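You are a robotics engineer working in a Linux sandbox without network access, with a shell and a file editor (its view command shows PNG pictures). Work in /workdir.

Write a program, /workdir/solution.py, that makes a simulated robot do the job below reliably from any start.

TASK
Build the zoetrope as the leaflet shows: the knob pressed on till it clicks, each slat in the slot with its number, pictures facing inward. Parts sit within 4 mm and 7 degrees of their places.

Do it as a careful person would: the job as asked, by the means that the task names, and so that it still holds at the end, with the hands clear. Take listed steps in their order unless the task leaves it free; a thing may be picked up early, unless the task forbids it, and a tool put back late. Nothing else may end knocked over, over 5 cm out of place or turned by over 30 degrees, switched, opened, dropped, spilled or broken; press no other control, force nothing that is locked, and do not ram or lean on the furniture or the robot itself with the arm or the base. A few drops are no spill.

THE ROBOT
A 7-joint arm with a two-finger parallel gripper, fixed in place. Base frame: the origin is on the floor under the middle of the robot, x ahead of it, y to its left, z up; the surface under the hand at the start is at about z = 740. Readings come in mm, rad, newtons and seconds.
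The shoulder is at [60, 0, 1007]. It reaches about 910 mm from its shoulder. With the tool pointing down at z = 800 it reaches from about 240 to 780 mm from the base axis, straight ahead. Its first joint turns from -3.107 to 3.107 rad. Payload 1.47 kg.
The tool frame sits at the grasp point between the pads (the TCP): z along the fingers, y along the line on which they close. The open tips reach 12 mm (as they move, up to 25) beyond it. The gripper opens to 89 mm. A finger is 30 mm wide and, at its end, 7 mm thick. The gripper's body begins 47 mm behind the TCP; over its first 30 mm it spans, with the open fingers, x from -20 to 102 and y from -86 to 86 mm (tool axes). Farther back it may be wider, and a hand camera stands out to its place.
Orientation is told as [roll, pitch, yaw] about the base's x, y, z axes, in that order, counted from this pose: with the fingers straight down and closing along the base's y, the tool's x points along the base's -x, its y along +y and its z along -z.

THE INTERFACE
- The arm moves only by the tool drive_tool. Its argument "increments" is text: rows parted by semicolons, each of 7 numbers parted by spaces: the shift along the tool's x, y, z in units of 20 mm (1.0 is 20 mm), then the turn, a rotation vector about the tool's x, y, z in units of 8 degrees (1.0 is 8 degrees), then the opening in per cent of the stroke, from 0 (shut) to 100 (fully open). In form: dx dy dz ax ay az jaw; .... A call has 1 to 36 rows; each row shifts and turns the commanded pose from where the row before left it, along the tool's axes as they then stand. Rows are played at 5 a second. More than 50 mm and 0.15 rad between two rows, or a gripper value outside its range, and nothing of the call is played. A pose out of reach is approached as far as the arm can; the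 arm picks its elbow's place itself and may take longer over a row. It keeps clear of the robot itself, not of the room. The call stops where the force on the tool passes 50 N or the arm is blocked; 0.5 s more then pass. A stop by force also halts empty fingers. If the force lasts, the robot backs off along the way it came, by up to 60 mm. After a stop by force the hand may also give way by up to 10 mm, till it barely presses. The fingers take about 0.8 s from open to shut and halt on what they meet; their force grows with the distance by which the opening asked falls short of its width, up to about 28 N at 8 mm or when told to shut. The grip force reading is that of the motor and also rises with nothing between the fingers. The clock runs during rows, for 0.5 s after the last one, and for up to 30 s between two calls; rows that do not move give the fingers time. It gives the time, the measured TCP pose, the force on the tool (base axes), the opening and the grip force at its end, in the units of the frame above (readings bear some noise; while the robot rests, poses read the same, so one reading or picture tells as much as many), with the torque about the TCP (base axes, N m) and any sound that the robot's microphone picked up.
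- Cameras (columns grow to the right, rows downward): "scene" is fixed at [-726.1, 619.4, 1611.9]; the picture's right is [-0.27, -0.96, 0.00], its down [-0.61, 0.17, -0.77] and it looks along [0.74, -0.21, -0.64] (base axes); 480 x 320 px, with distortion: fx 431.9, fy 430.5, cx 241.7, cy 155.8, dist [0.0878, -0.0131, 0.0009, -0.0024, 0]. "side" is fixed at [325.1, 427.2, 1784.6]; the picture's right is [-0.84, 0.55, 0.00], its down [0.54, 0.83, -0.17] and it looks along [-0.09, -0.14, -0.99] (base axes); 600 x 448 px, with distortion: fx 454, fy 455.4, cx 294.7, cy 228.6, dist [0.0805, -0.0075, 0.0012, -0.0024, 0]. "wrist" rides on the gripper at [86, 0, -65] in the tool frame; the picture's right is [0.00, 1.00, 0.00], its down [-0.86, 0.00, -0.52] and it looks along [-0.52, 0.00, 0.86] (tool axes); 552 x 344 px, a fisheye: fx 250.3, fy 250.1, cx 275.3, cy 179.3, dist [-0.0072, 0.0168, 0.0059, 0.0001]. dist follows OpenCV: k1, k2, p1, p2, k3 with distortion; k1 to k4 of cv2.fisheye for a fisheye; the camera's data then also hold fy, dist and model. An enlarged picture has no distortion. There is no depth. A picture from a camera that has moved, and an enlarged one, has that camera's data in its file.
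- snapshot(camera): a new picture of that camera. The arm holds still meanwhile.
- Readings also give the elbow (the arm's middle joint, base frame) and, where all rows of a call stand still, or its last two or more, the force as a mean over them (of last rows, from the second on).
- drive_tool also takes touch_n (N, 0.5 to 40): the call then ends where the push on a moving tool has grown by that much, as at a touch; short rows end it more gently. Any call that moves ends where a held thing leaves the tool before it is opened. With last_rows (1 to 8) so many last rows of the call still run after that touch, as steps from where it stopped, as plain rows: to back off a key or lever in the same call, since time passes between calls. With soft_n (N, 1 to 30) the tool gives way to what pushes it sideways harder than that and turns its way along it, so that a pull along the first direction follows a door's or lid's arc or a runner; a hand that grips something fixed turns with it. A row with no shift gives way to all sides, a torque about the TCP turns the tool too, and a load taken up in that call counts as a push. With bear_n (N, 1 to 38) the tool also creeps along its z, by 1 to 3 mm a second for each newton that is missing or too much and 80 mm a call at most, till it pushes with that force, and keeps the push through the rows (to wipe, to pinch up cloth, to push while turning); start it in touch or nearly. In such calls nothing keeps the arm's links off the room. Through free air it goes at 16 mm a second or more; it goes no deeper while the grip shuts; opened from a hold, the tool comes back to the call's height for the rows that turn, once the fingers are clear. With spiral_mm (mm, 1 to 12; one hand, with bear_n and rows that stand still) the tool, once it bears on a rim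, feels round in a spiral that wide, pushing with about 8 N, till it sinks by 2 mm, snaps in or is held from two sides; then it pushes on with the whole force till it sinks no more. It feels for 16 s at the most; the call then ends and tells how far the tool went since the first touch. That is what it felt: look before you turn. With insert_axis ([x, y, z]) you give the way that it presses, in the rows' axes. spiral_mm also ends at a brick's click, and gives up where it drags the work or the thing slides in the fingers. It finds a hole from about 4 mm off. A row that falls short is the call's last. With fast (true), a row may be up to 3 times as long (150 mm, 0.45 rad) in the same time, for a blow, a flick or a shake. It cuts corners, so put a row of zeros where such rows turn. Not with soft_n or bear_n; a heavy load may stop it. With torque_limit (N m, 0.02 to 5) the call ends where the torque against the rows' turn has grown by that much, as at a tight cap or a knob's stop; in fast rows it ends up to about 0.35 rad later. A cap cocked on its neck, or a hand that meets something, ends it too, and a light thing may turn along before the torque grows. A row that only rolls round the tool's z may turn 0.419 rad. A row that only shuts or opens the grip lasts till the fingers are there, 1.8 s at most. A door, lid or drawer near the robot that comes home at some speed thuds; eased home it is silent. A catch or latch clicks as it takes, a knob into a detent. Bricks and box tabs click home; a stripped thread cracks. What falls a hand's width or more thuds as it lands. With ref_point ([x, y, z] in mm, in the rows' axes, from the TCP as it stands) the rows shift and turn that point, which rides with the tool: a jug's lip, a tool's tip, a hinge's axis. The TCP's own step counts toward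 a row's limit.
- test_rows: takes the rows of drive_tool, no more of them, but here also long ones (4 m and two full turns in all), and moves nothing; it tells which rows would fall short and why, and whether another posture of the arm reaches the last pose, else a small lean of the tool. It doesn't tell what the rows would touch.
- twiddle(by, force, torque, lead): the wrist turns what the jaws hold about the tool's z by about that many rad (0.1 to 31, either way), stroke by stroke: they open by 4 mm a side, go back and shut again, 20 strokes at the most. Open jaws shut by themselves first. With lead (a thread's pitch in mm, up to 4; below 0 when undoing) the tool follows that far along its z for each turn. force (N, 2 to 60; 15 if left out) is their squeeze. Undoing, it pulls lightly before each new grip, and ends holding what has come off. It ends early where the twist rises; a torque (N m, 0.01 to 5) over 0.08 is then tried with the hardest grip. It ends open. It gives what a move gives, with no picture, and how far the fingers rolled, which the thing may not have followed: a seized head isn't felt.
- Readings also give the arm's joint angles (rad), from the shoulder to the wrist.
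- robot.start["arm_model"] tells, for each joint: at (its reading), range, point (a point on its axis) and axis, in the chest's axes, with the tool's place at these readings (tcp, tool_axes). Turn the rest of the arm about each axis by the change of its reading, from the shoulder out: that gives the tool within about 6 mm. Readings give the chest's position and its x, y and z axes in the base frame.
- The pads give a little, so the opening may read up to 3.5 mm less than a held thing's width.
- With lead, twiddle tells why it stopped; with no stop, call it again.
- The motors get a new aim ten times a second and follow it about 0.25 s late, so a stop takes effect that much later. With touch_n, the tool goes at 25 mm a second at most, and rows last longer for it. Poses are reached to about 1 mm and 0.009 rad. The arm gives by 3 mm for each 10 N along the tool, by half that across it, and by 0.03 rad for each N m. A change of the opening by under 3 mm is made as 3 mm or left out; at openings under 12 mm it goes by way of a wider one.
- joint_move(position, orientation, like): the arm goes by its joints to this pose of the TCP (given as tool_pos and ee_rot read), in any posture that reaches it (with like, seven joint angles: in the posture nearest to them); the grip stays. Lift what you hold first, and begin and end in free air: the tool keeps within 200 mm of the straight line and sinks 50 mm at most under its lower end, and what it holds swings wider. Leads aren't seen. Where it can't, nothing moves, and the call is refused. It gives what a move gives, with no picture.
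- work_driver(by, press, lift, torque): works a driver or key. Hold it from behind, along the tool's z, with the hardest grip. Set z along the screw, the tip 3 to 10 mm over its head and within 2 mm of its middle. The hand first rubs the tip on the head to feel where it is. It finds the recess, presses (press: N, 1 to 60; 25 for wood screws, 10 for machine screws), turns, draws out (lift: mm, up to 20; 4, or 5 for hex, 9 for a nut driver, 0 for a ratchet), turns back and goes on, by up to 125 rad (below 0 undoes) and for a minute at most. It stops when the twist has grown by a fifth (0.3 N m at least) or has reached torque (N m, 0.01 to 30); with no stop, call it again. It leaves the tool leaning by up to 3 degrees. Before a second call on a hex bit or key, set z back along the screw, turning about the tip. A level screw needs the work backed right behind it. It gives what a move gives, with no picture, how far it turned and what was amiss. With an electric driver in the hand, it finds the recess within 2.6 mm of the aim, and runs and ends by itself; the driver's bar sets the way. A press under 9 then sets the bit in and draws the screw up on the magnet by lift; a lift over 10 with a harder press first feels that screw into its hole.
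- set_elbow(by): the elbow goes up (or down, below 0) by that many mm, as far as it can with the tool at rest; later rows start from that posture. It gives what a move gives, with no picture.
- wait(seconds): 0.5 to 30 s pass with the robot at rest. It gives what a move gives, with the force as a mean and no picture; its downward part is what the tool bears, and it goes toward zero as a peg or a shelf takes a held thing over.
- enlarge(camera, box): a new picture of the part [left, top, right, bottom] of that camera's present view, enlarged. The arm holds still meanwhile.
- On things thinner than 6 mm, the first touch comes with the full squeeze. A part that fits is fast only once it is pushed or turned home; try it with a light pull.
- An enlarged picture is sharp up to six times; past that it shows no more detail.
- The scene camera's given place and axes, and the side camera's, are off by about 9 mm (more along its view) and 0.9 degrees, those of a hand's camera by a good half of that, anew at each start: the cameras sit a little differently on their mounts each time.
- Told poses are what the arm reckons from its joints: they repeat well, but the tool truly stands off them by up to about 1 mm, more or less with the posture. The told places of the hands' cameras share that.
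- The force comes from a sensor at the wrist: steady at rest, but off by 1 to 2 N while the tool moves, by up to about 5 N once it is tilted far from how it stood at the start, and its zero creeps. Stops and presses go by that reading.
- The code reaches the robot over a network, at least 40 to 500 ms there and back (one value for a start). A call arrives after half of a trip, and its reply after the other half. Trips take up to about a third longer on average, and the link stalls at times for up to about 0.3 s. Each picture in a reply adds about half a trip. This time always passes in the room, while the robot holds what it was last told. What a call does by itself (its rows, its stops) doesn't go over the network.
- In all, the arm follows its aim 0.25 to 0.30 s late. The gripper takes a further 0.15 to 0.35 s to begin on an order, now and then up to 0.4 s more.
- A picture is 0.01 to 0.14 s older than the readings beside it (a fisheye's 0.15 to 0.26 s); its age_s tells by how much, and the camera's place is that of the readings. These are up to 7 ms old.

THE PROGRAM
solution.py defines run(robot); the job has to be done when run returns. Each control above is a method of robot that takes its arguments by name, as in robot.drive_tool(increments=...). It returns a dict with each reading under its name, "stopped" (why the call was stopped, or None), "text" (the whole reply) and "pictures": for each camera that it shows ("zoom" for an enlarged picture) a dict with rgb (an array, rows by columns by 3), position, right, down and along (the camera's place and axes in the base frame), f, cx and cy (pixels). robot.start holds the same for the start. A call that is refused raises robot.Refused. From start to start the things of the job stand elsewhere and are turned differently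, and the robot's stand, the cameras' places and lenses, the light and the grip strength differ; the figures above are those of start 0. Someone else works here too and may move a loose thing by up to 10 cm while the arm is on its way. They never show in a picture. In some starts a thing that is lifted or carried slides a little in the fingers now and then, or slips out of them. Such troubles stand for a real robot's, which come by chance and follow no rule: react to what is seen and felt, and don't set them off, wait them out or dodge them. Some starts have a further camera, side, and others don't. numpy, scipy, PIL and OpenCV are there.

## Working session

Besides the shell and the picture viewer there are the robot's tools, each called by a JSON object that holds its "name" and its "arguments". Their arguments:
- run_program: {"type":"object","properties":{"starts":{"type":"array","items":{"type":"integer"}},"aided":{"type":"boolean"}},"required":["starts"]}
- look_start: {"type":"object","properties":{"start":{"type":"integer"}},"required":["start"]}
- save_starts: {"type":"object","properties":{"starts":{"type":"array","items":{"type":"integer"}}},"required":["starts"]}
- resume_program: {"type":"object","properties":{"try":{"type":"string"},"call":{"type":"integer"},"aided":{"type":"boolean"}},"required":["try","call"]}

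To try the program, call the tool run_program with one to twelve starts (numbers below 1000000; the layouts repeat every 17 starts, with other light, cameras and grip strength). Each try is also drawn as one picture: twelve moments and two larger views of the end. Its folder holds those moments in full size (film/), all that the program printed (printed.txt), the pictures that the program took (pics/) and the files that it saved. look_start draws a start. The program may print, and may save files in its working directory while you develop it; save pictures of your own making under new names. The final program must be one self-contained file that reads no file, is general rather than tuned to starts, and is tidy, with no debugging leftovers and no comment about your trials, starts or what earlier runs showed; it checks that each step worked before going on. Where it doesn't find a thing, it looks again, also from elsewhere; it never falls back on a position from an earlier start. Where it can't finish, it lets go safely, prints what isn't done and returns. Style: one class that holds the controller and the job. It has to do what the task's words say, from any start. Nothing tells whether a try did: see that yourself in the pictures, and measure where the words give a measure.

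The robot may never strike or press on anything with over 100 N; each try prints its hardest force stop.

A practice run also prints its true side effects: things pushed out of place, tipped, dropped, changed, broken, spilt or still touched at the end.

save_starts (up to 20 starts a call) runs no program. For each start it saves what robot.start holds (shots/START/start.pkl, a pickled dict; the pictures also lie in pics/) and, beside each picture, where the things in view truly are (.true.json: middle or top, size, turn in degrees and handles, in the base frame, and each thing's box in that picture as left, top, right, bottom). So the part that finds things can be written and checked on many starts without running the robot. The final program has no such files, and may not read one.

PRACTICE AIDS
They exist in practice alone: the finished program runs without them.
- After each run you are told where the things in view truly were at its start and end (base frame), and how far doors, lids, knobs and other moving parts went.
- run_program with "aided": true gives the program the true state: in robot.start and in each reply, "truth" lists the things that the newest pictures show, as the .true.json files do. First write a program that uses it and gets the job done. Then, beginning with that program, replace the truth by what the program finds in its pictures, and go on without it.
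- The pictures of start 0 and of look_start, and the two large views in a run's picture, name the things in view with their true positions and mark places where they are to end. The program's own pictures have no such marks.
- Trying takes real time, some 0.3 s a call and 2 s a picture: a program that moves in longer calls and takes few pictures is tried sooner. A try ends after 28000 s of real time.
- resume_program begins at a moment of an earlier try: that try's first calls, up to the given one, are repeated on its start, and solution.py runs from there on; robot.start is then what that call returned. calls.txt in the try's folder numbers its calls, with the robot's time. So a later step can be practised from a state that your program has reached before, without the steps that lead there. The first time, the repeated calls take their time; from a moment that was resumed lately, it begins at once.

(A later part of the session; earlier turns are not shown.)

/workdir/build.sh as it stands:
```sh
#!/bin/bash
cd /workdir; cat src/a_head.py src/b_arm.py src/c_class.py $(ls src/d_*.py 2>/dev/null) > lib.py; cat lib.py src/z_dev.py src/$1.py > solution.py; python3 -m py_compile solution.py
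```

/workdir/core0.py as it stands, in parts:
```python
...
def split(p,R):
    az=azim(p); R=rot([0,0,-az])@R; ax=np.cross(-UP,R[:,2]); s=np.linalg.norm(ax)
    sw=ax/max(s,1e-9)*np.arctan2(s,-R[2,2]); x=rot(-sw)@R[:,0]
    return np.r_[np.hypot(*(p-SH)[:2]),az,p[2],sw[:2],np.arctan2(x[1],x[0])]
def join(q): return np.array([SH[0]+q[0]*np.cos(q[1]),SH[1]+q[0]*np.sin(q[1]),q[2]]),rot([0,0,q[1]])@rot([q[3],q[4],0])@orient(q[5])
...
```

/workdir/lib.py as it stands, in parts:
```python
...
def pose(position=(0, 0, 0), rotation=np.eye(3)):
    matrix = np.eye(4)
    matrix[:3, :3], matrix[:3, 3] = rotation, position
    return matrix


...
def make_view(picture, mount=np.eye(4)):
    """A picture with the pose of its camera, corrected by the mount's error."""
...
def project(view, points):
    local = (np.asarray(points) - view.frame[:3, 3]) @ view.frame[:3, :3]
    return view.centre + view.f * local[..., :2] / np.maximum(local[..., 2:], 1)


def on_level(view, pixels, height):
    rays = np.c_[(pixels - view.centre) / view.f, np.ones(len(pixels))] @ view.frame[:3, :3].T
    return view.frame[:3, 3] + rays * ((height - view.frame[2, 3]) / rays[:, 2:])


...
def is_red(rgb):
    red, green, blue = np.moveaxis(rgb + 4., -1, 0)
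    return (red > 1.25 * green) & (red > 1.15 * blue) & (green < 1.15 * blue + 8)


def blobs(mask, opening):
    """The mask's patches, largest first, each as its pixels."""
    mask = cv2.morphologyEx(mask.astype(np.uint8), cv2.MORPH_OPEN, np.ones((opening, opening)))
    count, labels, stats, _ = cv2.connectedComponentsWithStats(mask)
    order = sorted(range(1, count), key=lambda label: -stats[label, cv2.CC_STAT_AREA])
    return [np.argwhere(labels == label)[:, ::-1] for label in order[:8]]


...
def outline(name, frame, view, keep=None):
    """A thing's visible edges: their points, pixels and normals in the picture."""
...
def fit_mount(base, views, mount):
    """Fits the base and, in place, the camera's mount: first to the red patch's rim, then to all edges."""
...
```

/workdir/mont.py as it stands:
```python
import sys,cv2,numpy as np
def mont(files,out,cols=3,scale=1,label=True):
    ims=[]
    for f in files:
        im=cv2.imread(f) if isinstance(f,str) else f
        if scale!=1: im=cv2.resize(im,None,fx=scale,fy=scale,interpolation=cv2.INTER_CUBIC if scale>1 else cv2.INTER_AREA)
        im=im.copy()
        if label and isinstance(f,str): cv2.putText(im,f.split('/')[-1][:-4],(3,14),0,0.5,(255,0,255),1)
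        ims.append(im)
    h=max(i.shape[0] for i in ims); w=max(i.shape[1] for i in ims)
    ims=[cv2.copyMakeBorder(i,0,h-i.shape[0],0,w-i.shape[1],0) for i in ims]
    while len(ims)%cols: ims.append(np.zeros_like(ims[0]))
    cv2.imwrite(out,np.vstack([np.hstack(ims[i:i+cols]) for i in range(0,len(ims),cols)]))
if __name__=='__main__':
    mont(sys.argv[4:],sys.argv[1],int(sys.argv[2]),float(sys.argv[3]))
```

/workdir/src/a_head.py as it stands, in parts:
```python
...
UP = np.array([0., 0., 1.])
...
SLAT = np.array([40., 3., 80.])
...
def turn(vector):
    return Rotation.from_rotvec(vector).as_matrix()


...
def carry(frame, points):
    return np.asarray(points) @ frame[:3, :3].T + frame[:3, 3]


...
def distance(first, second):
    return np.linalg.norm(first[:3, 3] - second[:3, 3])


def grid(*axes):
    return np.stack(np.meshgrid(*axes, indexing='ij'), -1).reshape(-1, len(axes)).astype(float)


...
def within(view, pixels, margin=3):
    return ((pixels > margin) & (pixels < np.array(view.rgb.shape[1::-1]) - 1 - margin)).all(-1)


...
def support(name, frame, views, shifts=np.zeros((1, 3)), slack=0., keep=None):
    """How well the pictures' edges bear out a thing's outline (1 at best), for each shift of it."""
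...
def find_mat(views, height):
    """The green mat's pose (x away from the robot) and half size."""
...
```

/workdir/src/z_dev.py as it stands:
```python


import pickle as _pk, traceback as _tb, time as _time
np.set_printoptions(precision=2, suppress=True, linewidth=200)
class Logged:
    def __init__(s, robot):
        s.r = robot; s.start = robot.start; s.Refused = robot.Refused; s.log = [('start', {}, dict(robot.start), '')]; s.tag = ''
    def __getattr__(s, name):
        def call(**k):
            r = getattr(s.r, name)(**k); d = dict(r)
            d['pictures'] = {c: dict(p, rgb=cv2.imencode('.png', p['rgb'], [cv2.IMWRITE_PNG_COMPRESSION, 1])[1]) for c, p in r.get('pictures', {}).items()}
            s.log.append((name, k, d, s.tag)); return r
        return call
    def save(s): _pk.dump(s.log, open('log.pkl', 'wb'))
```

{"name": "run_program", "arguments": {"starts": [0,1,2,4,5,8,10,12,15,16,9,11]}}

```text
start 0: the program ran to its end; ended at 50 s after 29 calls; force stops 0; side effects: none; picture: runs/008_start0/film.png
truly, at the start (base frame, mm): thrust collar middle [76.0, 506.0, 754.0], turned 0.0 degrees; ball bearing middle [208.0, 403.0, 753.0], turned -73.0 degrees; hub weight middle [-71.0, 535.0, 754.0], turned -45.0 degrees; spacer sleeve middle [33.0, 410.0, 748.0], turned 94.0 degrees; slotted turntable middle [141.0, 629.0, 763.0], turned -45.0 degrees; picture slat one middle [424.0, 269.0, 789.0], turned -45.0 degrees; picture slat two middle [547.0, 302.0, 789.0], turned -45.0 degrees; picture slat three middle [300.0, 237.0, 789.0], turned -45.0 degrees; picture slat four middle [514.0, 179.0, 789.0], turned -45.0 degrees; picture slat five middle [391.0, 146.0, 789.0], turned -45.0 degrees; picture slat six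 middle [456.0, 392.0, 789.0], turned -45.0 degrees; picture slat seven middle [592.0, 257.0, 789.0], turned -45.0 degrees; picture slat eight middle [436.0, 101.0, 789.0], turned -45.0 degrees; picture slat nine middle [378.0, 315.0, 789.0], turned -45.0 degrees; picture slat ten middle [346.0, 192.0, 789.0], turned -45.0 degrees; picture slat eleven middle [501.0, 347.0, 789.0], turned -45.0 degrees
truly, at the end (base frame, mm): thrust collar middle [76.0, 506.0, 754.0], turned 0.0 degrees; ball bearing middle [208.0, 403.0, 753.0], turned -73.0 degrees; hub weight middle [-71.0, 535.0, 754.0], turned -45.0 degrees; spacer sleeve middle [33.0, 410.0, 748.0], turned 94.0 degrees; slotted turntable middle [141.0, 629.0, 763.0], turned -45.0 degrees; picture slat one middle [424.0, 269.0, 789.0], turned -45.0 degrees; picture slat two middle [547.0, 302.0, 789.0], turned -45.0 degrees; picture slat three middle [300.0, 237.0, 789.0], turned -45.0 degrees; picture slat four middle [514.0, 179.0, 789.0], turned -45.0 degrees; picture slat five middle [391.0, 146.0, 789.0], turned -45.0 degrees; picture slat six middle [456.0, 392.0, 789.0], turned -45.0 degrees; picture slat seven middle [592.0, 257.0, 789.0], turned -45.0 degrees; picture slat eight middle [436.0, 101.0, 789.0], turned -45.0 degrees; picture slat nine middle [378.0, 315.0, 789.0], turned -45.0 degrees; picture slat ten middle [346.0, 192.0, 789.0], turned -45.0 degrees; picture slat eleven middle [501.0, 347.0, 789.0], turned -45.0 degrees
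base [311.38 453.92 749.82] [-4.28 -1.4  -0.98] [ 0.22 -0.48  0.77] [0.86]

start 1: the program ran to its end; ended at 63 s after 29 calls; force stops 0; side effects: none; picture: runs/008_start1/film.png
truly, at the start (base frame, mm): thrust collar middle [212.0, 601.0, 754.0], turned 143.0 degrees; ball bearing middle [322.0, 600.0, 753.0], turned -164.0 degrees; hub weight middle [29.0, 542.0, 754.0], turned -21.0 degrees; spacer sleeve middle [76.0, 439.0, 748.0], turned 162.0 degrees; slotted turntable middle [113.0, 709.0, 763.0], turned -145.0 degrees; picture slat one middle [458.0, 304.0, 789.0], turned -45.0 degrees; picture slat two middle [582.0, 337.0, 789.0], turned -45.0 degrees; picture slat three middle [335.0, 272.0, 789.0], turned -45.0 degrees; picture slat four middle [549.0, 214.0, 789.0], turned -45.0 degrees; picture slat five middle [426.0, 181.0, 789.0], turned -45.0 degrees; picture slat six middle [491.0, 427.0, 789.0], turned -45.0 degrees; picture slat seven middle [627.0, 292.0, 789.0], turned -45.0 degrees; picture slat eight middle [471.0, 136.0, 789.0], turned -45.0 degrees; picture slat nine middle [413.0, 350.0, 789.0], turned -45.0 degrees; picture slat ten middle [381.0, 227.0, 789.0], turned -45.0 degrees; picture slat eleven middle [536.0, 382.0, 789.0], turned -45.0 degrees
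truly, at the end (base frame, mm): thrust collar middle [212.0, 601.0, 754.0], turned 143.0 degrees; ball bearing middle [322.0, 600.0, 753.0], turned -164.0 degrees; hub weight middle [29.0, 542.0, 754.0], turned -21.0 degrees; spacer sleeve middle [76.0, 439.0, 748.0], turned 162.0 degrees; slotted turntable middle [113.0, 709.0, 763.0], turned -145.0 degrees; picture slat one middle [458.0, 304.0, 789.0], turned -45.0 degrees; picture slat two middle [582.0, 337.0, 789.0], turned -45.0 degrees; picture slat three middle [335.0, 272.0, 789.0], turned -45.0 degrees; picture slat four middle [549.0, 214.0, 789.0], turned -45.0 degrees; picture slat five middle [426.0, 181.0, 789.0], turned -45.0 degrees; picture slat six middle [491.0, 427.0, 789.0], turned -45.0 degrees; picture slat seven middle [627.0, 292.0, 789.0], turned -45.0 degrees; picture slat eight middle [471.0, 136.0, 789.0], turned -45.0 degrees; picture slat nine middle [413.0, 350.0, 789.0], turned -45.0 degrees; picture slat ten middle [381.0, 227.0, 789.0], turned -45.0 degrees; picture slat eleven middle [536.0, 382.0, 789.0], turned -45.0 degrees
base [347.73 487.14 748.61] [ 8.13  2.41 13.65] [ 0.57 -0.3  -0.78] [0.88]

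start 2: the program ran to its end; ended at 50 s after 29 calls; force stops 0; side effects: none; picture: runs/008_start2/film.png
truly, at the start (base frame, mm): thrust collar middle [334.0, 535.0, 754.0], turned 60.0 degrees; ball bearing middle [248.0, 373.0, 753.0], turned -120.0 degrees; hub weight middle [57.0, 600.0, 754.0], turned 9.0 degrees; spacer sleeve middle [163.0, 522.0, 756.0], turned 169.0 degrees; slotted turntable middle [216.0, 756.0, 763.0], turned 42.0 degrees; picture slat one middle [529.0, 304.0, 789.0], turned -45.0 degrees; picture slat two middle [652.0, 337.0, 789.0], turned -45.0 degrees; picture slat three middle [406.0, 272.0, 789.0], turned -45.0 degrees; picture slat four middle [620.0, 214.0, 789.0], turned -45.0 degrees; picture slat five middle [497.0, 181.0, 789.0], turned -45.0 degrees; picture slat six middle [562.0, 427.0, 789.0], turned -45.0 degrees; picture slat seven middle [697.0, 292.0, 789.0], turned -45.0 degrees; picture slat eight middle [542.0, 136.0, 789.0], turned -45.0 degrees; picture slat nine middle [484.0, 350.0, 789.0], turned -45.0 degrees; picture slat ten middle [451.0, 227.0, 789.0], turned -45.0 degrees; picture slat eleven middle [607.0, 382.0, 789.0], turned -45.0 degrees
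truly, at the end (base frame, mm): thrust collar middle [334.0, 535.0, 754.0], turned 60.0 degrees; ball bearing middle [248.0, 373.0, 753.0], turned -120.0 degrees; hub weight middle [57.0, 600.0, 754.0], turned 9.0 degrees; spacer sleeve middle [163.0, 522.0, 756.0], turned 169.0 degrees; slotted turntable middle [216.0, 756.0, 763.0], turned 42.0 degrees; picture slat one middle [529.0, 304.0, 789.0], turned -45.0 degrees; picture slat two middle [652.0, 337.0, 789.0], turned -45.0 degrees; picture slat three middle [406.0, 272.0, 789.0], turned -45.0 degrees; picture slat four middle [620.0, 214.0, 789.0], turned -45.0 degrees; picture slat five middle [497.0, 181.0, 789.0], turned -45.0 degrees; picture slat six middle [562.0, 427.0, 789.0], turned -45.0 degrees; picture slat seven middle [697.0, 292.0, 789.0], turned -45.0 degrees; picture slat eight middle [542.0, 136.0, 789.0], turned -45.0 degrees; picture slat nine middle [484.0, 350.0, 789.0], turned -45.0 degrees; picture slat ten middle [451.0, 227.0, 789.0], turned -45.0 degrees; picture slat eleven middle [607.0, 382.0, 789.0], turned -45.0 degrees
base [416.6  489.2  748.16] [-3.86  0.28 -7.49] [1.   0.11 0.49] [0.9]

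start 4: the program ran to its end; ended at 56 s after 29 calls; force stops 0; side effects: none; picture: runs/008_start4/film.png
truly, at the start (base frame, mm): thrust collar middle [103.0, 355.0, 751.0], turned 126.0 degrees; ball bearing middle [62.0, 391.0, 749.0], turned -55.0 degrees; hub weight middle [-59.0, 622.0, 754.0], turned 21.0 degrees; spacer sleeve middle [182.0, 448.0, 756.0], turned -154.0 degrees; slotted turntable middle [106.0, 665.0, 763.0], turned -45.0 degrees; picture slat one middle [388.0, 305.0, 789.0], turned -45.0 degrees; picture slat two middle [511.0, 337.0, 789.0], turned -45.0 degrees; picture slat three middle [265.0, 272.0, 789.0], turned -45.0 degrees; picture slat four middle [479.0, 214.0, 789.0], turned -45.0 degrees; picture slat five middle [356.0, 182.0, 789.0], turned -45.0 degrees; picture slat six middle [421.0, 428.0, 789.0], turned -45.0 degrees; picture slat seven middle [556.0, 292.0, 789.0], turned -45.0 degrees; picture slat eight middle [401.0, 136.0, 789.0], turned -45.0 degrees; picture slat nine middle [343.0, 350.0, 789.0], turned -45.0 degrees; picture slat ten middle [310.0, 227.0, 789.0], turned -45.0 degrees; picture slat eleven middle [466.0, 382.0, 789.0], turned -45.0 degrees
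truly, at the end (base frame, mm): thrust collar middle [103.0, 355.0, 751.0], turned 126.0 degrees; ball bearing middle [62.0, 391.0, 749.0], turned -55.0 degrees; hub weight middle [-59.0, 622.0, 754.0], turned 21.0 degrees; spacer sleeve middle [182.0, 448.0, 756.0], turned -154.0 degrees; slotted turntable middle [106.0, 665.0, 763.0], turned -45.0 degrees; picture slat one middle [388.0, 305.0, 789.0], turned -45.0 degrees; picture slat two middle [511.0, 337.0, 789.0], turned -45.0 degrees; picture slat three middle [265.0, 272.0, 789.0], turned -45.0 degrees; picture slat four middle [479.0, 214.0, 789.0], turned -45.0 degrees; picture slat five middle [356.0, 182.0, 789.0], turned -45.0 degrees; picture slat six middle [421.0, 428.0, 789.0], turned -45.0 degrees; picture slat seven middle [556.0, 292.0, 789.0], turned -45.0 degrees; picture slat eight middle [401.0, 136.0, 789.0], turned -45.0 degrees; picture slat nine middle [343.0, 350.0, 789.0], turned -45.0 degrees; picture slat ten middle [310.0, 227.0, 789.0], turned -45.0 degrees; picture slat eleven middle [466.0, 382.0, 789.0], turned -45.0 degrees
base [275.79 487.6  748.91] [-5.25  2.48  3.08] [-0.98 -0.22  0.65] [0.9]

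start 5: the program ran to its end; ended at 46 s after 29 calls; force stops 0; side effects: none; picture: runs/008_start5/film.png
truly, at the start (base frame, mm): thrust collar middle [216.0, 470.0, 754.0], turned 66.0 degrees; ball bearing middle [475.0, 629.0, 753.0], turned 10.0 degrees; hub weight middle [37.0, 648.0, 754.0], turned 64.0 degrees; spacer sleeve middle [321.0, 585.0, 756.0], turned 64.0 degrees; slotted turntable middle [243.0, 713.0, 763.0], turned 128.0 degrees; picture slat one middle [529.0, 375.0, 789.0], turned -45.0 degrees; picture slat two middle [652.0, 408.0, 789.0], turned -45.0 degrees; picture slat three middle [406.0, 342.0, 789.0], turned -45.0 degrees; picture slat four middle [620.0, 285.0, 789.0], turned -45.0 degrees; picture slat five middle [497.0, 252.0, 789.0], turned -45.0 degrees; picture slat six middle [562.0, 498.0, 789.0], turned -45.0 degrees; picture slat seven middle [697.0, 362.0, 789.0], turned -45.0 degrees; picture slat eight middle [542.0, 207.0, 789.0], turned -45.0 degrees; picture slat nine middle [484.0, 420.0, 789.0], turned -45.0 degrees; picture slat ten middle [451.0, 297.0, 789.0], turned -45.0 degrees; picture slat eleven middle [607.0, 453.0, 789.0], turned -45.0 degrees
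truly, at the end (base frame, mm): thrust collar middle [216.0, 470.0, 754.0], turned 66.0 degrees; ball bearing middle [475.0, 629.0, 753.0], turned 10.0 degrees; hub weight middle [37.0, 648.0, 754.0], turned 64.0 degrees; spacer sleeve middle [321.0, 585.0, 756.0], turned 64.0 degrees; slotted turntable middle [243.0, 713.0, 763.0], turned 128.0 degrees; picture slat one middle [529.0, 375.0, 789.0], turned -45.0 degrees; picture slat two middle [652.0, 408.0, 789.0], turned -45.0 degrees; picture slat three middle [406.0, 342.0, 789.0], turned -45.0 degrees; picture slat four middle [620.0, 285.0, 789.0], turned -45.0 degrees; picture slat five middle [497.0, 252.0, 789.0], turned -45.0 degrees; picture slat six middle [562.0, 498.0, 789.0], turned -45.0 degrees; picture slat seven middle [697.0, 362.0, 789.0], turned -45.0 degrees; picture slat eight middle [542.0, 207.0, 789.0], turned -45.0 degrees; picture slat nine middle [484.0, 420.0, 789.0], turned -45.0 degrees; picture slat ten middle [451.0, 297.0, 789.0], turned -45.0 degrees; picture slat eleven middle [607.0, 453.0, 789.0], turned -45.0 degrees
base [418.06 559.72 749.98] [-0.54  3.26 -1.93] [ 0.09  0.75 -0.4 ] [0.87]

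start 8: the program ran to its end; ended at 48 s after 29 calls; force stops 0; side effects: none; picture: runs/008_start8/film.png
truly, at the start (base frame, mm): thrust collar middle [284.0, 251.0, 754.0], turned 58.0 degrees; ball bearing middle [605.0, 174.0, 753.0], turned -81.0 degrees; hub weight middle [305.0, 336.0, 754.0], turned 88.0 degrees; spacer sleeve middle [282.0, 116.0, 756.0], turned 6.0 degrees; slotted turntable middle [495.0, 345.0, 763.0], turned -90.0 degrees; picture slat one middle [440.0, -109.0, 789.0], turned -90.0 degrees; picture slat two middle [550.0, -173.0, 789.0], turned -90.0 degrees; picture slat three middle [330.0, -45.0, 789.0], turned -90.0 degrees; picture slat four middle [440.0, -237.0, 789.0], turned -90.0 degrees; picture slat five middle [330.0, -173.0, 789.0], turned -90.0 degrees; picture slat six middle [550.0, -45.0, 789.0], turned -90.0 degrees; picture slat seven middle [550.0, -237.0, 789.0], turned -90.0 degrees; picture slat eight middle [330.0, -237.0, 789.0], turned -90.0 degrees; picture slat nine middle [440.0, -45.0, 789.0], turned -90.0 degrees; picture slat ten middle [330.0, -109.0, 789.0], turned -90.0 degrees; picture slat eleven middle [550.0, -109.0, 789.0], turned -90.0 degrees
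truly, at the end (base frame, mm): thrust collar middle [284.0, 251.0, 754.0], turned 58.0 degrees; ball bearing middle [605.0, 174.0, 753.0], turned -81.0 degrees; hub weight middle [305.0, 336.0, 754.0], turned 88.0 degrees; spacer sleeve middle [282.0, 116.0, 756.0], turned 6.0 degrees; slotted turntable middle [495.0, 345.0, 763.0], turned -90.0 degrees; picture slat one middle [440.0, -109.0, 789.0], turned -90.0 degrees; picture slat two middle [550.0, -173.0, 789.0], turned -90.0 degrees; picture slat three middle [330.0, -45.0, 789.0], turned -90.0 degrees; picture slat four middle [440.0, -237.0, 789.0], turned -90.0 degrees; picture slat five middle [330.0, -173.0, 789.0], turned -90.0 degrees; picture slat six middle [550.0, -45.0, 789.0], turned -90.0 degrees; picture slat seven middle [550.0, -237.0, 789.0], turned -90.0 degrees; picture slat eight middle [330.0, -237.0, 789.0], turned -90.0 degrees; picture slat nine middle [440.0, -45.0, 789.0], turned -90.0 degrees; picture slat ten middle [330.0, -109.0, 789.0], turned -90.0 degrees; picture slat eleven middle [550.0, -109.0, 789.0], turned -90.0 degrees
base [488.97  99.01 749.07] [-1.67  1.2  15.22] [-1.22 -0.2   0.41] [0.89]

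start 10: the program ran to its end; ended at 58 s after 29 calls; force stops 0; side effects: none; picture: runs/008_start10/film.png
truly, at the start (base frame, mm): thrust collar middle [215.0, 375.0, 750.0], turned -48.0 degrees; ball bearing middle [393.0, 560.0, 753.0], turned -147.0 degrees; hub weight middle [77.0, 568.0, 754.0], turned -48.0 degrees; spacer sleeve middle [293.0, 493.0, 756.0], turned -88.0 degrees; slotted turntable middle [229.0, 668.0, 763.0], turned -18.0 degrees; picture slat one middle [565.0, 269.0, 789.0], turned -45.0 degrees; picture slat two middle [688.0, 301.0, 789.0], turned -45.0 degrees; picture slat three middle [441.0, 236.0, 789.0], turned -45.0 degrees; picture slat four middle [655.0, 178.0, 789.0], turned -45.0 degrees; picture slat five middle [532.0, 146.0, 789.0], turned -45.0 degrees; picture slat six middle [597.0, 392.0, 789.0], turned -45.0 degrees; picture slat seven middle [733.0, 256.0, 789.0], turned -45.0 degrees; picture slat eight middle [577.0, 101.0, 789.0], turned -45.0 degrees; picture slat nine middle [519.0, 314.0, 789.0], turned -45.0 degrees; picture slat ten middle [487.0, 191.0, 789.0], turned -45.0 degrees; picture slat eleven middle [642.0, 347.0, 789.0], turned -45.0 degrees
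truly, at the end (base frame, mm): thrust collar middle [215.0, 375.0, 750.0], turned -48.0 degrees; ball bearing middle [393.0, 560.0, 753.0], turned -147.0 degrees; hub weight middle [77.0, 568.0, 754.0], turned -48.0 degrees; spacer sleeve middle [293.0, 493.0, 756.0], turned -88.0 degrees; slotted turntable middle [229.0, 668.0, 763.0], turned -18.0 degrees; picture slat one middle [565.0, 269.0, 789.0], turned -45.0 degrees; picture slat two middle [688.0, 301.0, 789.0], turned -45.0 degrees; picture slat three middle [441.0, 236.0, 789.0], turned -45.0 degrees; picture slat four middle [655.0, 178.0, 789.0], turned -45.0 degrees; picture slat five middle [532.0, 146.0, 789.0], turned -45.0 degrees; picture slat six middle [597.0, 392.0, 789.0], turned -45.0 degrees; picture slat seven middle [733.0, 256.0, 789.0], turned -45.0 degrees; picture slat eight middle [577.0, 101.0, 789.0], turned -45.0 degrees; picture slat nine middle [519.0, 314.0, 789.0], turned -45.0 degrees; picture slat ten middle [487.0, 191.0, 789.0], turned -45.0 degrees; picture slat eleven middle [642.0, 347.0, 789.0], turned -45.0 degrees
base [452.68 451.64 749.21] [-0.32  3.89 -2.55] [-0.39  0.22 -0.1 ] [0.87]

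start 12: the program ran to its end; ended at 49 s after 29 calls; force stops 0; side effects: none; picture: runs/008_start12/film.png
truly, at the start (base frame, mm): thrust collar middle [302.0, 129.0, 754.0], turned -85.0 degrees; ball bearing middle [550.0, 142.0, 753.0], turned -24.0 degrees; hub weight middle [318.0, 402.0, 754.0], turned -179.0 degrees; spacer sleeve middle [354.0, 127.0, 756.0], turned -113.0 degrees; slotted turntable middle [495.0, 295.0, 763.0], turned -90.0 degrees; picture slat one middle [440.0, -159.0, 789.0], turned -90.0 degrees; picture slat two middle [550.0, -223.0, 789.0], turned -90.0 degrees; picture slat three middle [330.0, -95.0, 789.0], turned -90.0 degrees; picture slat four middle [440.0, -287.0, 789.0], turned -90.0 degrees; picture slat five middle [330.0, -223.0, 789.0], turned -90.0 degrees; picture slat six middle [550.0, -95.0, 789.0], turned -90.0 degrees; picture slat seven middle [550.0, -287.0, 789.0], turned -90.0 degrees; picture slat eight middle [330.0, -287.0, 789.0], turned -90.0 degrees; picture slat nine middle [440.0, -95.0, 789.0], turned -90.0 degrees; picture slat ten middle [330.0, -159.0, 789.0], turned -90.0 degrees; picture slat eleven middle [550.0, -159.0, 789.0], turned -90.0 degrees
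truly, at the end (base frame, mm): thrust collar middle [302.0, 129.0, 754.0], turned -85.0 degrees; ball bearing middle [550.0, 142.0, 753.0], turned -24.0 degrees; hub weight middle [318.0, 402.0, 754.0], turned -179.0 degrees; spacer sleeve middle [354.0, 127.0, 756.0], turned -113.0 degrees; slotted turntable middle [495.0, 295.0, 763.0], turned -90.0 degrees; picture slat one middle [440.0, -159.0, 789.0], turned -90.0 degrees; picture slat two middle [550.0, -223.0, 789.0], turned -90.0 degrees; picture slat three middle [330.0, -95.0, 789.0], turned -90.0 degrees; picture slat four middle [440.0, -287.0, 789.0], turned -90.0 degrees; picture slat five middle [330.0, -223.0, 789.0], turned -90.0 degrees; picture slat six middle [550.0, -95.0, 789.0], turned -90.0 degrees; picture slat seven middle [550.0, -287.0, 789.0], turned -90.0 degrees; picture slat eight middle [330.0, -287.0, 789.0], turned -90.0 degrees; picture slat nine middle [440.0, -95.0, 789.0], turned -90.0 degrees; picture slat ten middle [330.0, -159.0, 789.0], turned -90.0 degrees; picture slat eleven middle [550.0, -159.0, 789.0], turned -90.0 degrees
base [491.11  50.82 748.85] [2.12 4.88 4.8 ] [-0.03 -0.21 -0.3 ] [0.87]

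start 15: the program ran to its end; ended at 52 s after 29 calls; force stops 0; side effects: none; picture: runs/008_start15/film.png
truly, at the start (base frame, mm): thrust collar middle [178.0, 460.0, 754.0], turned 82.0 degrees; ball bearing middle [325.0, 697.0, 753.0], turned 93.0 degrees; hub weight middle [8.0, 637.0, 754.0], turned 125.0 degrees; spacer sleeve middle [243.0, 508.0, 756.0], turned -148.0 degrees; slotted turntable middle [129.0, 748.0, 763.0], turned 46.0 degrees; picture slat one middle [458.0, 375.0, 789.0], turned -45.0 degrees; picture slat two middle [582.0, 408.0, 789.0], turned -45.0 degrees; picture slat three middle [335.0, 342.0, 789.0], turned -45.0 degrees; picture slat four middle [549.0, 285.0, 789.0], turned -45.0 degrees; picture slat five middle [426.0, 252.0, 789.0], turned -45.0 degrees; picture slat six middle [491.0, 498.0, 789.0], turned -45.0 degrees; picture slat seven middle [627.0, 362.0, 789.0], turned -45.0 degrees; picture slat eight middle [471.0, 207.0, 789.0], turned -45.0 degrees; picture slat nine middle [413.0, 420.0, 789.0], turned -45.0 degrees; picture slat ten middle [381.0, 297.0, 789.0], turned -45.0 degrees; picture slat eleven middle [536.0, 453.0, 789.0], turned -45.0 degrees
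truly, at the end (base frame, mm): thrust collar middle [178.0, 460.0, 754.0], turned 82.0 degrees; ball bearing middle [325.0, 697.0, 753.0], turned 93.0 degrees; hub weight middle [8.0, 637.0, 754.0], turned 125.0 degrees; spacer sleeve middle [243.0, 508.0, 756.0], turned -148.0 degrees; slotted turntable middle [129.0, 748.0, 763.0], turned 46.0 degrees; picture slat one middle [458.0, 375.0, 789.0], turned -45.0 degrees; picture slat two middle [582.0, 408.0, 789.0], turned -45.0 degrees; picture slat three middle [335.0, 342.0, 789.0], turned -45.0 degrees; picture slat four middle [549.0, 285.0, 789.0], turned -45.0 degrees; picture slat five middle [426.0, 252.0, 789.0], turned -45.0 degrees; picture slat six middle [491.0, 498.0, 789.0], turned -45.0 degrees; picture slat seven middle [627.0, 362.0, 789.0], turned -45.0 degrees; picture slat eight middle [471.0, 207.0, 789.0], turned -45.0 degrees; picture slat nine middle [413.0, 420.0, 789.0], turned -45.0 degrees; picture slat ten middle [381.0, 297.0, 789.0], turned -45.0 degrees; picture slat eleven middle [536.0, 453.0, 789.0], turned -45.0 degrees
base [346.15 559.98 750.3 ] [-1.02  3.7   4.57] [0.23 0.67 0.4 ] [0.89]

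start 16: the program ran to its end; ended at 48 s after 29 calls; force stops 0; side effects: none; picture: runs/008_start16/film.png
truly, at the start (base frame, mm): thrust collar middle [44.0, 414.0, 751.0], turned 107.0 degrees; ball bearing middle [8.0, 446.0, 750.0], turned 73.0 degrees; hub weight middle [-66.0, 614.0, 754.0], turned -128.0 degrees; spacer sleeve middle [163.0, 428.0, 756.0], turned -78.0 degrees; slotted turntable middle [106.0, 665.0, 763.0], turned -45.0 degrees; picture slat one middle [388.0, 305.0, 789.0], turned -45.0 degrees; picture slat two middle [511.0, 337.0, 789.0], turned -45.0 degrees; picture slat three middle [265.0, 272.0, 789.0], turned -45.0 degrees; picture slat four middle [479.0, 214.0, 789.0], turned -45.0 degrees; picture slat five middle [356.0, 182.0, 789.0], turned -45.0 degrees; picture slat six middle [421.0, 428.0, 789.0], turned -45.0 degrees; picture slat seven middle [556.0, 292.0, 789.0], turned -45.0 degrees; picture slat eight middle [401.0, 136.0, 789.0], turned -45.0 degrees; picture slat nine middle [343.0, 350.0, 789.0], turned -45.0 degrees; picture slat ten middle [310.0, 227.0, 789.0], turned -45.0 degrees; picture slat eleven middle [466.0, 382.0, 789.0], turned -45.0 degrees
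truly, at the end (base frame, mm): thrust collar middle [44.0, 414.0, 751.0], turned 107.0 degrees; ball bearing middle [8.0, 446.0, 750.0], turned 73.0 degrees; hub weight middle [-66.0, 614.0, 754.0], turned -128.0 degrees; spacer sleeve middle [163.0, 428.0, 756.0], turned -78.0 degrees; slotted turntable middle [106.0, 665.0, 763.0], turned -45.0 degrees; picture slat one middle [388.0, 305.0, 789.0], turned -45.0 degrees; picture slat two middle [511.0, 337.0, 789.0], turned -45.0 degrees; picture slat three middle [265.0, 272.0, 789.0], turned -45.0 degrees; picture slat four middle [479.0, 214.0, 789.0], turned -45.0 degrees; picture slat five middle [356.0, 182.0, 789.0], turned -45.0 degrees; picture slat six middle [421.0, 428.0, 789.0], turned -45.0 degrees; picture slat seven middle [556.0, 292.0, 789.0], turned -45.0 degrees; picture slat eight middle [401.0, 136.0, 789.0], turned -45.0 degrees; picture slat nine middle [343.0, 350.0, 789.0], turned -45.0 degrees; picture slat ten middle [310.0, 227.0, 789.0], turned -45.0 degrees; picture slat eleven middle [466.0, 382.0, 789.0], turned -45.0 degrees
base [277.06 488.96 749.18] [-6.57 -0.03 -0.47] [-0.51  0.6  -1.35] [0.88]

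start 9: the program ran to its end; ended at 50 s after 29 calls; force stops 0; side effects: none; picture: runs/008_start9/film.png
truly, at the start (base frame, mm): thrust collar middle [280.0, 447.0, 754.0], turned 9.0 degrees; ball bearing middle [255.0, 370.0, 753.0], turned -147.0 degrees; hub weight middle [121.0, 514.0, 754.0], turned -83.0 degrees; spacer sleeve middle [342.0, 387.0, 756.0], turned -11.0 degrees; slotted turntable middle [224.0, 637.0, 763.0], turned -139.0 degrees; picture slat one middle [600.0, 234.0, 789.0], turned -45.0 degrees; picture slat two middle [723.0, 266.0, 789.0], turned -45.0 degrees; picture slat three middle [477.0, 201.0, 789.0], turned -45.0 degrees; picture slat four middle [690.0, 143.0, 789.0], turned -45.0 degrees; picture slat five middle [567.0, 111.0, 789.0], turned -45.0 degrees; picture slat six middle [632.0, 357.0, 789.0], turned -45.0 degrees; picture slat seven middle [768.0, 221.0, 789.0], turned -45.0 degrees; picture slat eight middle [613.0, 65.0, 789.0], turned -45.0 degrees; picture slat nine middle [555.0, 279.0, 789.0], turned -45.0 degrees; picture slat ten middle [522.0, 156.0, 789.0], turned -45.0 degrees; picture slat eleven middle [678.0, 311.0, 789.0], turned -45.0 degrees
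truly, at the end (base frame, mm): thrust collar middle [280.0, 447.0, 754.0], turned 9.0 degrees; ball bearing middle [255.0, 370.0, 753.0], turned -147.0 degrees; hub weight middle [121.0, 514.0, 754.0], turned -83.0 degrees; spacer sleeve middle [342.0, 387.0, 756.0], turned -11.0 degrees; slotted turntable middle [224.0, 637.0, 763.0], turned -139.0 degrees; picture slat one middle [600.0, 234.0, 789.0], turned -45.0 degrees; picture slat two middle [723.0, 266.0, 789.0], turned -45.0 degrees; picture slat three middle [477.0, 201.0, 789.0], turned -45.0 degrees; picture slat four middle [690.0, 143.0, 789.0], turned -45.0 degrees; picture slat five middle [567.0, 111.0, 789.0], turned -45.0 degrees; picture slat six middle [632.0, 357.0, 789.0], turned -45.0 degrees; picture slat seven middle [768.0, 221.0, 789.0], turned -45.0 degrees; picture slat eight middle [613.0, 65.0, 789.0], turned -45.0 degrees; picture slat nine middle [555.0, 279.0, 789.0], turned -45.0 degrees; picture slat ten middle [522.0, 156.0, 789.0], turned -45.0 degrees; picture slat eleven middle [678.0, 311.0, 789.0], turned -45.0 degrees
base [486.94 417.22 749.58] [ 1.01  0.66 -1.81] [ 0.93 -0.03 -0.84] [0.86]

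start 11: the program ran to its end; ended at 50 s after 29 calls; force stops 0; side effects: none; picture: runs/008_start11/film.png
truly, at the start (base frame, mm): thrust collar middle [145.0, 535.0, 754.0], turned -82.0 degrees; ball bearing middle [69.0, 561.0, 753.0], turned -70.0 degrees; hub weight middle [-3.0, 622.0, 754.0], turned -64.0 degrees; spacer sleeve middle [273.0, 636.0, 756.0], turned 155.0 degrees; slotted turntable middle [141.0, 762.0, 763.0], turned -55.0 degrees; picture slat one middle [458.0, 375.0, 789.0], turned -45.0 degrees; picture slat two middle [582.0, 408.0, 789.0], turned -45.0 degrees; picture slat three middle [335.0, 342.0, 789.0], turned -45.0 degrees; picture slat four middle [549.0, 285.0, 789.0], turned -45.0 degrees; picture slat five middle [426.0, 252.0, 789.0], turned -45.0 degrees; picture slat six middle [491.0, 498.0, 789.0], turned -45.0 degrees; picture slat seven middle [627.0, 362.0, 789.0], turned -45.0 degrees; picture slat eight middle [471.0, 207.0, 789.0], turned -45.0 degrees; picture slat nine middle [413.0, 420.0, 789.0], turned -45.0 degrees; picture slat ten middle [381.0, 297.0, 789.0], turned -45.0 degrees; picture slat eleven middle [536.0, 453.0, 789.0], turned -45.0 degrees
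truly, at the end (base frame, mm): thrust collar middle [145.0, 535.0, 754.0], turned -82.0 degrees; ball bearing middle [69.0, 561.0, 753.0], turned -70.0 degrees; hub weight middle [-3.0, 622.0, 754.0], turned -64.0 degrees; spacer sleeve middle [273.0, 636.0, 756.0], turned 155.0 degrees; slotted turntable middle [141.0, 762.0, 763.0], turned -55.0 degrees; picture slat one middle [458.0, 375.0, 789.0], turned -45.0 degrees; picture slat two middle [582.0, 408.0, 789.0], turned -45.0 degrees; picture slat three middle [335.0, 342.0, 789.0], turned -45.0 degrees; picture slat four middle [549.0, 285.0, 789.0], turned -45.0 degrees; picture slat five middle [426.0, 252.0, 789.0], turned -45.0 degrees; picture slat six middle [491.0, 498.0, 789.0], turned -45.0 degrees; picture slat seven middle [627.0, 362.0, 789.0], turned -45.0 degrees; picture slat eight middle [471.0, 207.0, 789.0], turned -45.0 degrees; picture slat nine middle [413.0, 420.0, 789.0], turned -45.0 degrees; picture slat ten middle [381.0, 297.0, 789.0], turned -45.0 degrees; picture slat eleven middle [536.0, 453.0, 789.0], turned -45.0 degrees
base [346.05 558.5  748.99] [-4.71 -2.08 -2.64] [0.82 0.06 0.05] [0.88]
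```

```bash
cd /workdir; cat > dv.py <<'E'
import pickle,glob,json,time,re,sys
from lib import *
from mont import mont
np.set_printoptions(precision=2,suppress=True,linewidth=200)
WORDS='one two three four five six seven eight nine ten eleven twelve'.split()
NM={'collar':'thrust collar','bearing':'ball bearing','weight':'hub weight','sleeve':'spacer sleeve','turntable':'slotted turntable'}
def truth(s):
    T={}
    for f in glob.glob(f'shots/{s%17}/pics/*.true.json'):
        for t in json.load(open(f))['things']: T[t['name']]=t
    return T
def load(run):
    L=pickle.load(open(run+'/log.pkl','rb'))
    for e in L[1:]:
        for p in e[2].get('pictures',{}).values(): p['rgb']=cv2.imdecode(p['rgb'],1)
    return L
def views(L,pat,mount=np.eye(4)): return [make_view(p,mount) for e in L[1:] if re.fullmatch(pat,e[3]) for p in e[2].get('pictures',{}).values()]
def calib(L):
    V=views(L,'cal')[-6:]; mount=np.eye(4)
    p=blobs(is_red(V[4].rgb),5)[0]; c=on_level(V[4],p,758).mean(0)
    return mount,fit_mount(pose([*c[:2],749]),V,mount)
def bgr(view,g=.75): return ((view.rgb[:,:,::-1]/255.)**g*255).astype(np.uint8)
def draw(view,items,scale=2,crop=None,keep=None):
    im=cv2.resize(bgr(view),None,fx=scale,fy=scale,interpolation=cv2.INTER_CUBIC)
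    for name,fr in items:
        for u,v in outline(name,fr,view,keep)[1]:
            if abs(u)<1e4 and abs(v)<1e4: cv2.circle(im,(int((u+.5)*scale),int((v+.5)*scale)),1,(255,0,255),-1)
    if crop is not None:
        c=(project(view,items[0][1][:3,3])+.5)*scale; im=cv2.getRectSubPix(im,(crop,crop),tuple(map(float,c)))
    return im
def startof(run): return int(re.search(r'start(\d+)',run).group(1))
E
python3 - <<'E'
from dv import *
out=[]
for s in (0,5,8):
    L=load(f'runs/008_start{s}'); out+=[bgr(v,1) for v in views(L,'survey')[:1]+views(L,'oblique|face')]
mont(out,'v/m.png',5,.56)
E
```

```text
(no output)
```

View /workdir/v/m.png

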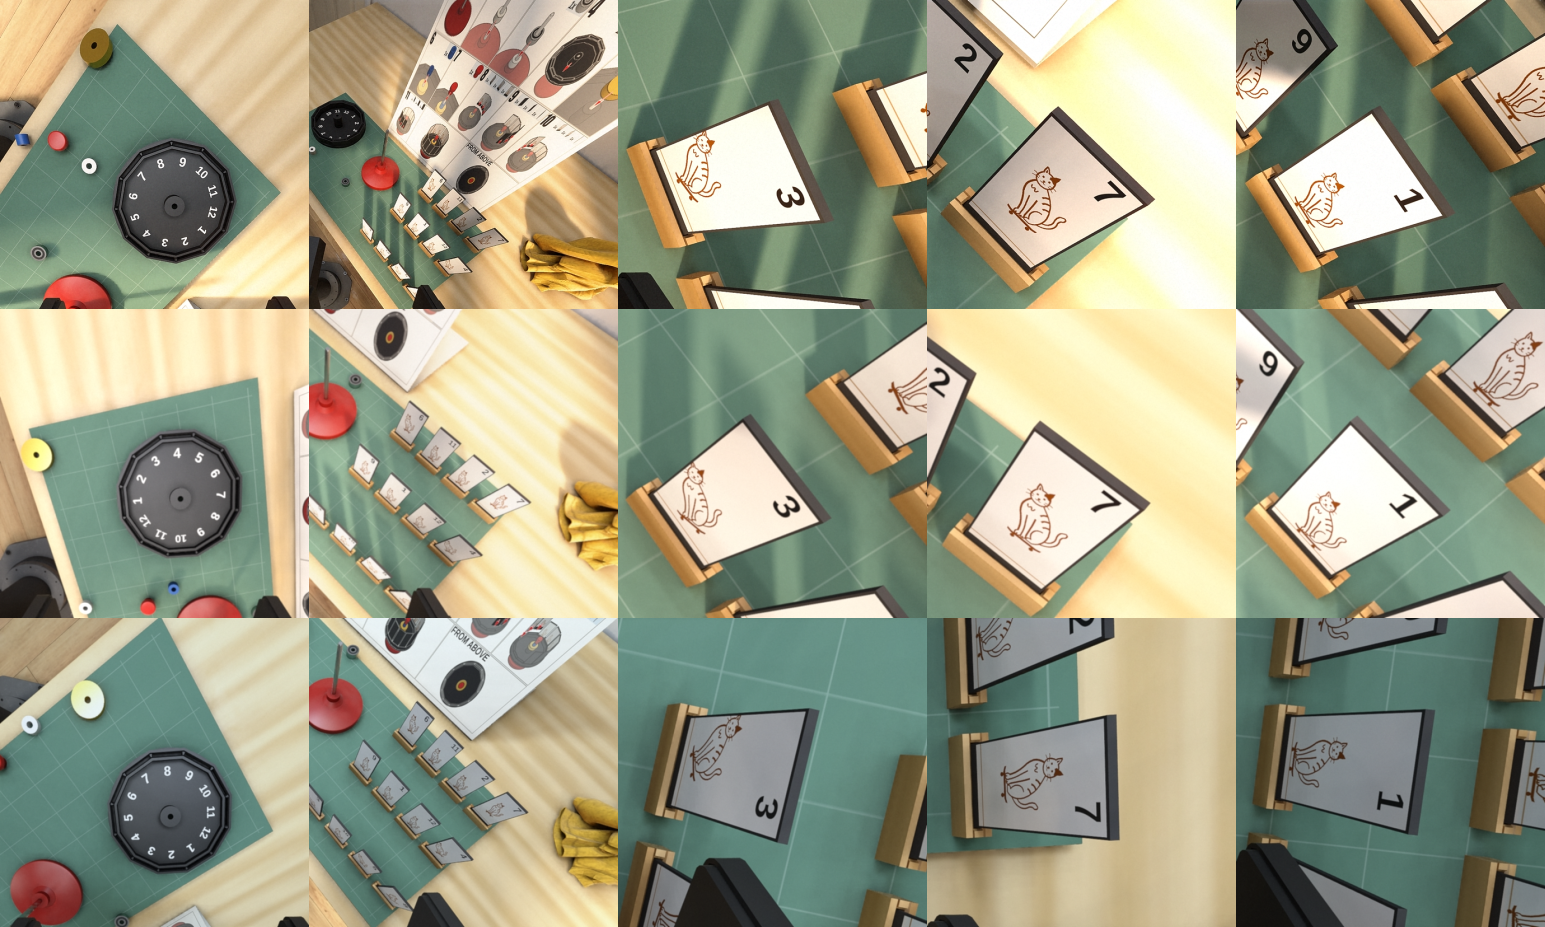

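```bash
cd /workdir; cat >> src/a_head.py <<'E'


def showing(views, point, margin=12):
    return [view for view in views if within(view, project(view, point), margin)]


def scan_slats(views, mat, half):
    """Poses of upright slats on the mat, the clearest first."""
    facing = mat[:3, :3] @ turn(-np.pi / 2 * UP)
    steps = np.arange(-21, 21, 1.5)
    shifts = grid(steps, steps, [0]) @ mat[:3, :3].T
    trials = []
    for tile in grid(*(np.arange(21 - size, size + 20, 42) for size in half), [SLAT[2] / 2]):
        frame = pose(carry(mat, tile), facing)
        scores = support('slat', frame, showing(views, frame[:3, 3] + 35 * UP), shifts, slack=.8,
                         keep=lambda points, view: points[:, 2] > mat[2, 3] + 40)
        trials += [(scores[best], pose(shifts[best]) @ frame) for best in np.argsort(-scores)[:1]]
    found = []
    for score, frame in sorted(trials, key=lambda trial: -trial[0]):
        if all(distance(frame, other) > 45 for _, other in found):
            found.append((score, frame))
    return found
E
./build.sh x_collect; cat > t3.py <<'E'
from dv import *
for run in sorted(glob.glob('runs/008*')):
    L=load(run); mount,base=calib(L); T=truth(startof(run))
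    S=np.array([t['centre'] for n,t in T.items() if 'slat' in n],float)
    V=views(L,'survey',mount); mat,half=find_mat(V,base[2,3])
    S=np.vstack([S,(np.array(T['picture slat one']['centre'])+T['picture slat four']['centre'])/2])
    for W in (V,V+views(L,'oblique',mount)):
        t0=time.time(); F=scan_slats(W,mat,half)
        print(run[9:],(2*half).round(),' '.join('%.2f(%d)'%(s,np.linalg.norm(S-f[:3,3],axis=1).min()) for s,f in F[:15]),'%.1f'%(time.time()-t0))
E
python3 t3.py
```

```text
start0 [329. 739.] 0.69(2) 0.65(0) 0.64(1) 0.60(1) 0.59(2) 0.58(0) 0.57(2) 0.54(0) 0.48(1) 0.44(3) 0.41(396) 0.38(13) 0.36(3) 0.30(417) 0.29(147) 0.5
start0 [329. 739.] 0.69(2) 0.68(1) 0.68(0) 0.66(2) 0.58(0) 0.55(0) 0.55(2) 0.55(1) 0.52(1) 0.45(0) 0.41(1) 0.41(396) 0.38(2) 0.31(45) 0.30(417) 0.7
start1 [329. 739.] 0.79(1) 0.74(2) 0.63(1) 0.62(1) 0.62(2) 0.60(0) 0.59(2) 0.59(1) 0.53(3) 0.52(463) 0.50(1) 0.44(416) 0.39(5) 0.38(10) 0.35(445) 0.5
start1 [329. 739.] 0.67(2) 0.66(1) 0.66(0) 0.65(2) 0.65(1) 0.60(2) 0.59(1) 0.58(3) 0.58(3) 0.56(2) 0.52(463) 0.49(2) 0.44(416) 0.43(2) 0.35(445) 0.6
start10 [330. 738.] 0.81(3) 0.77(2) 0.64(2) 0.61(2) 0.61(2) 0.61(2) 0.60(2) 0.56(2) 0.55(1) 0.49(1) 0.46(9) 0.41(450) 0.39(15) 0.33(191) 0.32(150) 0.5
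start10 [330. 738.] 0.65(3) 0.65(2) 0.64(2) 0.64(2) 0.64(2) 0.63(2) 0.59(1) 0.58(2) 0.47(0) 0.45(1) 0.41(450) 0.39(2) 0.37(3) 0.32(49) 0.32(150) 0.5
start11 [330. 739.] 0.77(2) 0.73(2) 0.67(2) 0.63(1) 0.62(3) 0.61(1) 0.61(2) 0.58(2) 0.45(434) 0.43(0) 0.43(6) 0.43(463) 0.39(0) 0.39(10) 0.37(407) 0.5
start11 [330. 739.] 0.69(2) 0.68(3) 0.64(4) 0.64(1) 0.63(2) 0.61(2) 0.56(1) 0.52(2) 0.51(2) 0.50(1) 0.49(0) 0.47(2) 0.45(434) 0.43(463) 0.34(387) 0.7
start12 [328. 737.] 0.76(0) 0.74(1) 0.66(1) 0.66(3) 0.61(0) 0.61(3) 0.60(0) 0.59(1) 0.51(1) 0.48(21) 0.45(11) 0.36(3) 0.35(150) 0.33(396) 0.29(418) 0.5
start12 [328. 737.] 0.67(3) 0.66(1) 0.65(1) 0.65(0) 0.65(3) 0.63(0) 0.59(0) 0.58(3) 0.53(1) 0.49(4) 0.47(2) 0.41(1) 0.35(150) 0.33(396) 0.30(52) 0.6
start15 [329. 738.] 0.78(2) 0.76(4) 0.65(3) 0.63(1) 0.60(1) 0.58(3) 0.57(5) 0.56(3) 0.54(10) 0.53(1) 0.46(2) 0.40(434) 0.34(15) 0.29(168) 0.28(436) 0.5
start15 [329. 738.] 0.63(4) 0.63(3) 0.63(3) 0.62(1) 0.61(1) 0.54(3) 0.52(1) 0.49(3) 0.48(2) 0.43(2) 0.40(434) 0.39(2) 0.38(1) 0.28(436) 0.28(50) 0.6
start16 [338. 741.] 0.74(1) 0.73(1) 0.71(2) 0.68(2) 0.63(1) 0.63(5) 0.62(2) 0.61(1) 0.57(295) 0.57(2) 0.54(6) 0.44(16) 0.41(21) 0.37(86) 0.33(469) 0.5
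start16 [338. 741.] 0.73(2) 0.69(2) 0.66(1) 0.66(2) 0.63(0) 0.62(1) 0.59(1) 0.57(295) 0.44(1) 0.43(1) 0.43(5) 0.39(2) 0.38(0) 0.33(469) 0.32(357) 0.6
start2 [330. 738.] 0.82(1) 0.79(2) 0.69(0) 0.67(2) 0.67(2) 0.64(3) 0.64(2) 0.55(1) 0.50(17) 0.49(5) 0.46(2) 0.45(374) 0.44(7) 0.43(469) 0.42(119) 0.5
start2 [330. 738.] 0.72(1) 0.71(0) 0.68(2) 0.68(2) 0.65(2) 0.64(2) 0.57(2) 0.54(1) 0.53(3) 0.51(2) 0.43(469) 0.43(6) 0.38(3) 0.35(374) 0.29(373) 0.7
start4 [335. 738.] 0.73(2) 0.72(1) 0.69(1) 0.68(0) 0.65(1) 0.61(0) 0.59(1) 0.59(1) 0.48(393) 0.48(8) 0.45(1) 0.36(471) 0.36(168) 0.35(1) 0.35(22) 0.5
start4 [335. 738.] 0.74(1) 0.70(1) 0.70(1) 0.69(2) 0.69(0) 0.59(1) 0.58(1) 0.57(1) 0.56(1) 0.48(393) 0.46(0) 0.43(2) 0.43(0) 0.36(471) 0.35(374) 0.6
start5 [329. 738.] 0.81(1) 0.80(1) 0.70(1) 0.65(1) 0.64(1) 0.63(2) 0.63(1) 0.61(1) 0.58(2) 0.49(4) 0.44(8) 0.35(370) 0.34(16) 0.34(414) 0.34(127) 0.4
start5 [329. 738.] 0.68(1) 0.67(2) 0.66(2) 0.64(1) 0.63(1) 0.61(1) 0.60(2) 0.60(1) 0.46(2) 0.43(1) 0.40(1) 0.36(2) 0.35(370) 0.34(414) 0.33(185) 0.6
start8 [330. 738.] 0.80(2) 0.69(2) 0.67(2) 0.66(1) 0.65(6) 0.64(2) 0.64(2) 0.63(2) 0.61(2) 0.59(5) 0.50(281) 0.42(2) 0.41(13) 0.38(382) 0.35(183) 0.5
start8 [330. 738.] 0.71(2) 0.69(2) 0.68(2) 0.67(2) 0.65(2) 0.63(2) 0.62(2) 0.58(3) 0.53(0) 0.50(281) 0.47(1) 0.47(5) 0.39(1) 0.38(382) 0.35(183) 0.6
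start9 [331. 739.] 0.73(3) 0.72(1) 0.68(1) 0.61(2) 0.61(2) 0.59(3) 0.57(1) 0.57(4) 0.52(4) 0.48(480) 0.44(1) 0.41(10) 0.41(465) 0.38(0) 0.37(458) 0.5
start9 [331. 739.] 0.67(3) 0.67(2) 0.65(3) 0.64(2) 0.62(1) 0.61(3) 0.59(2) 0.56(3) 0.53(1) 0.52(1) 0.48(480) 0.42(1) 0.37(246) 0.37(458) 0.31(421) 0.7
```

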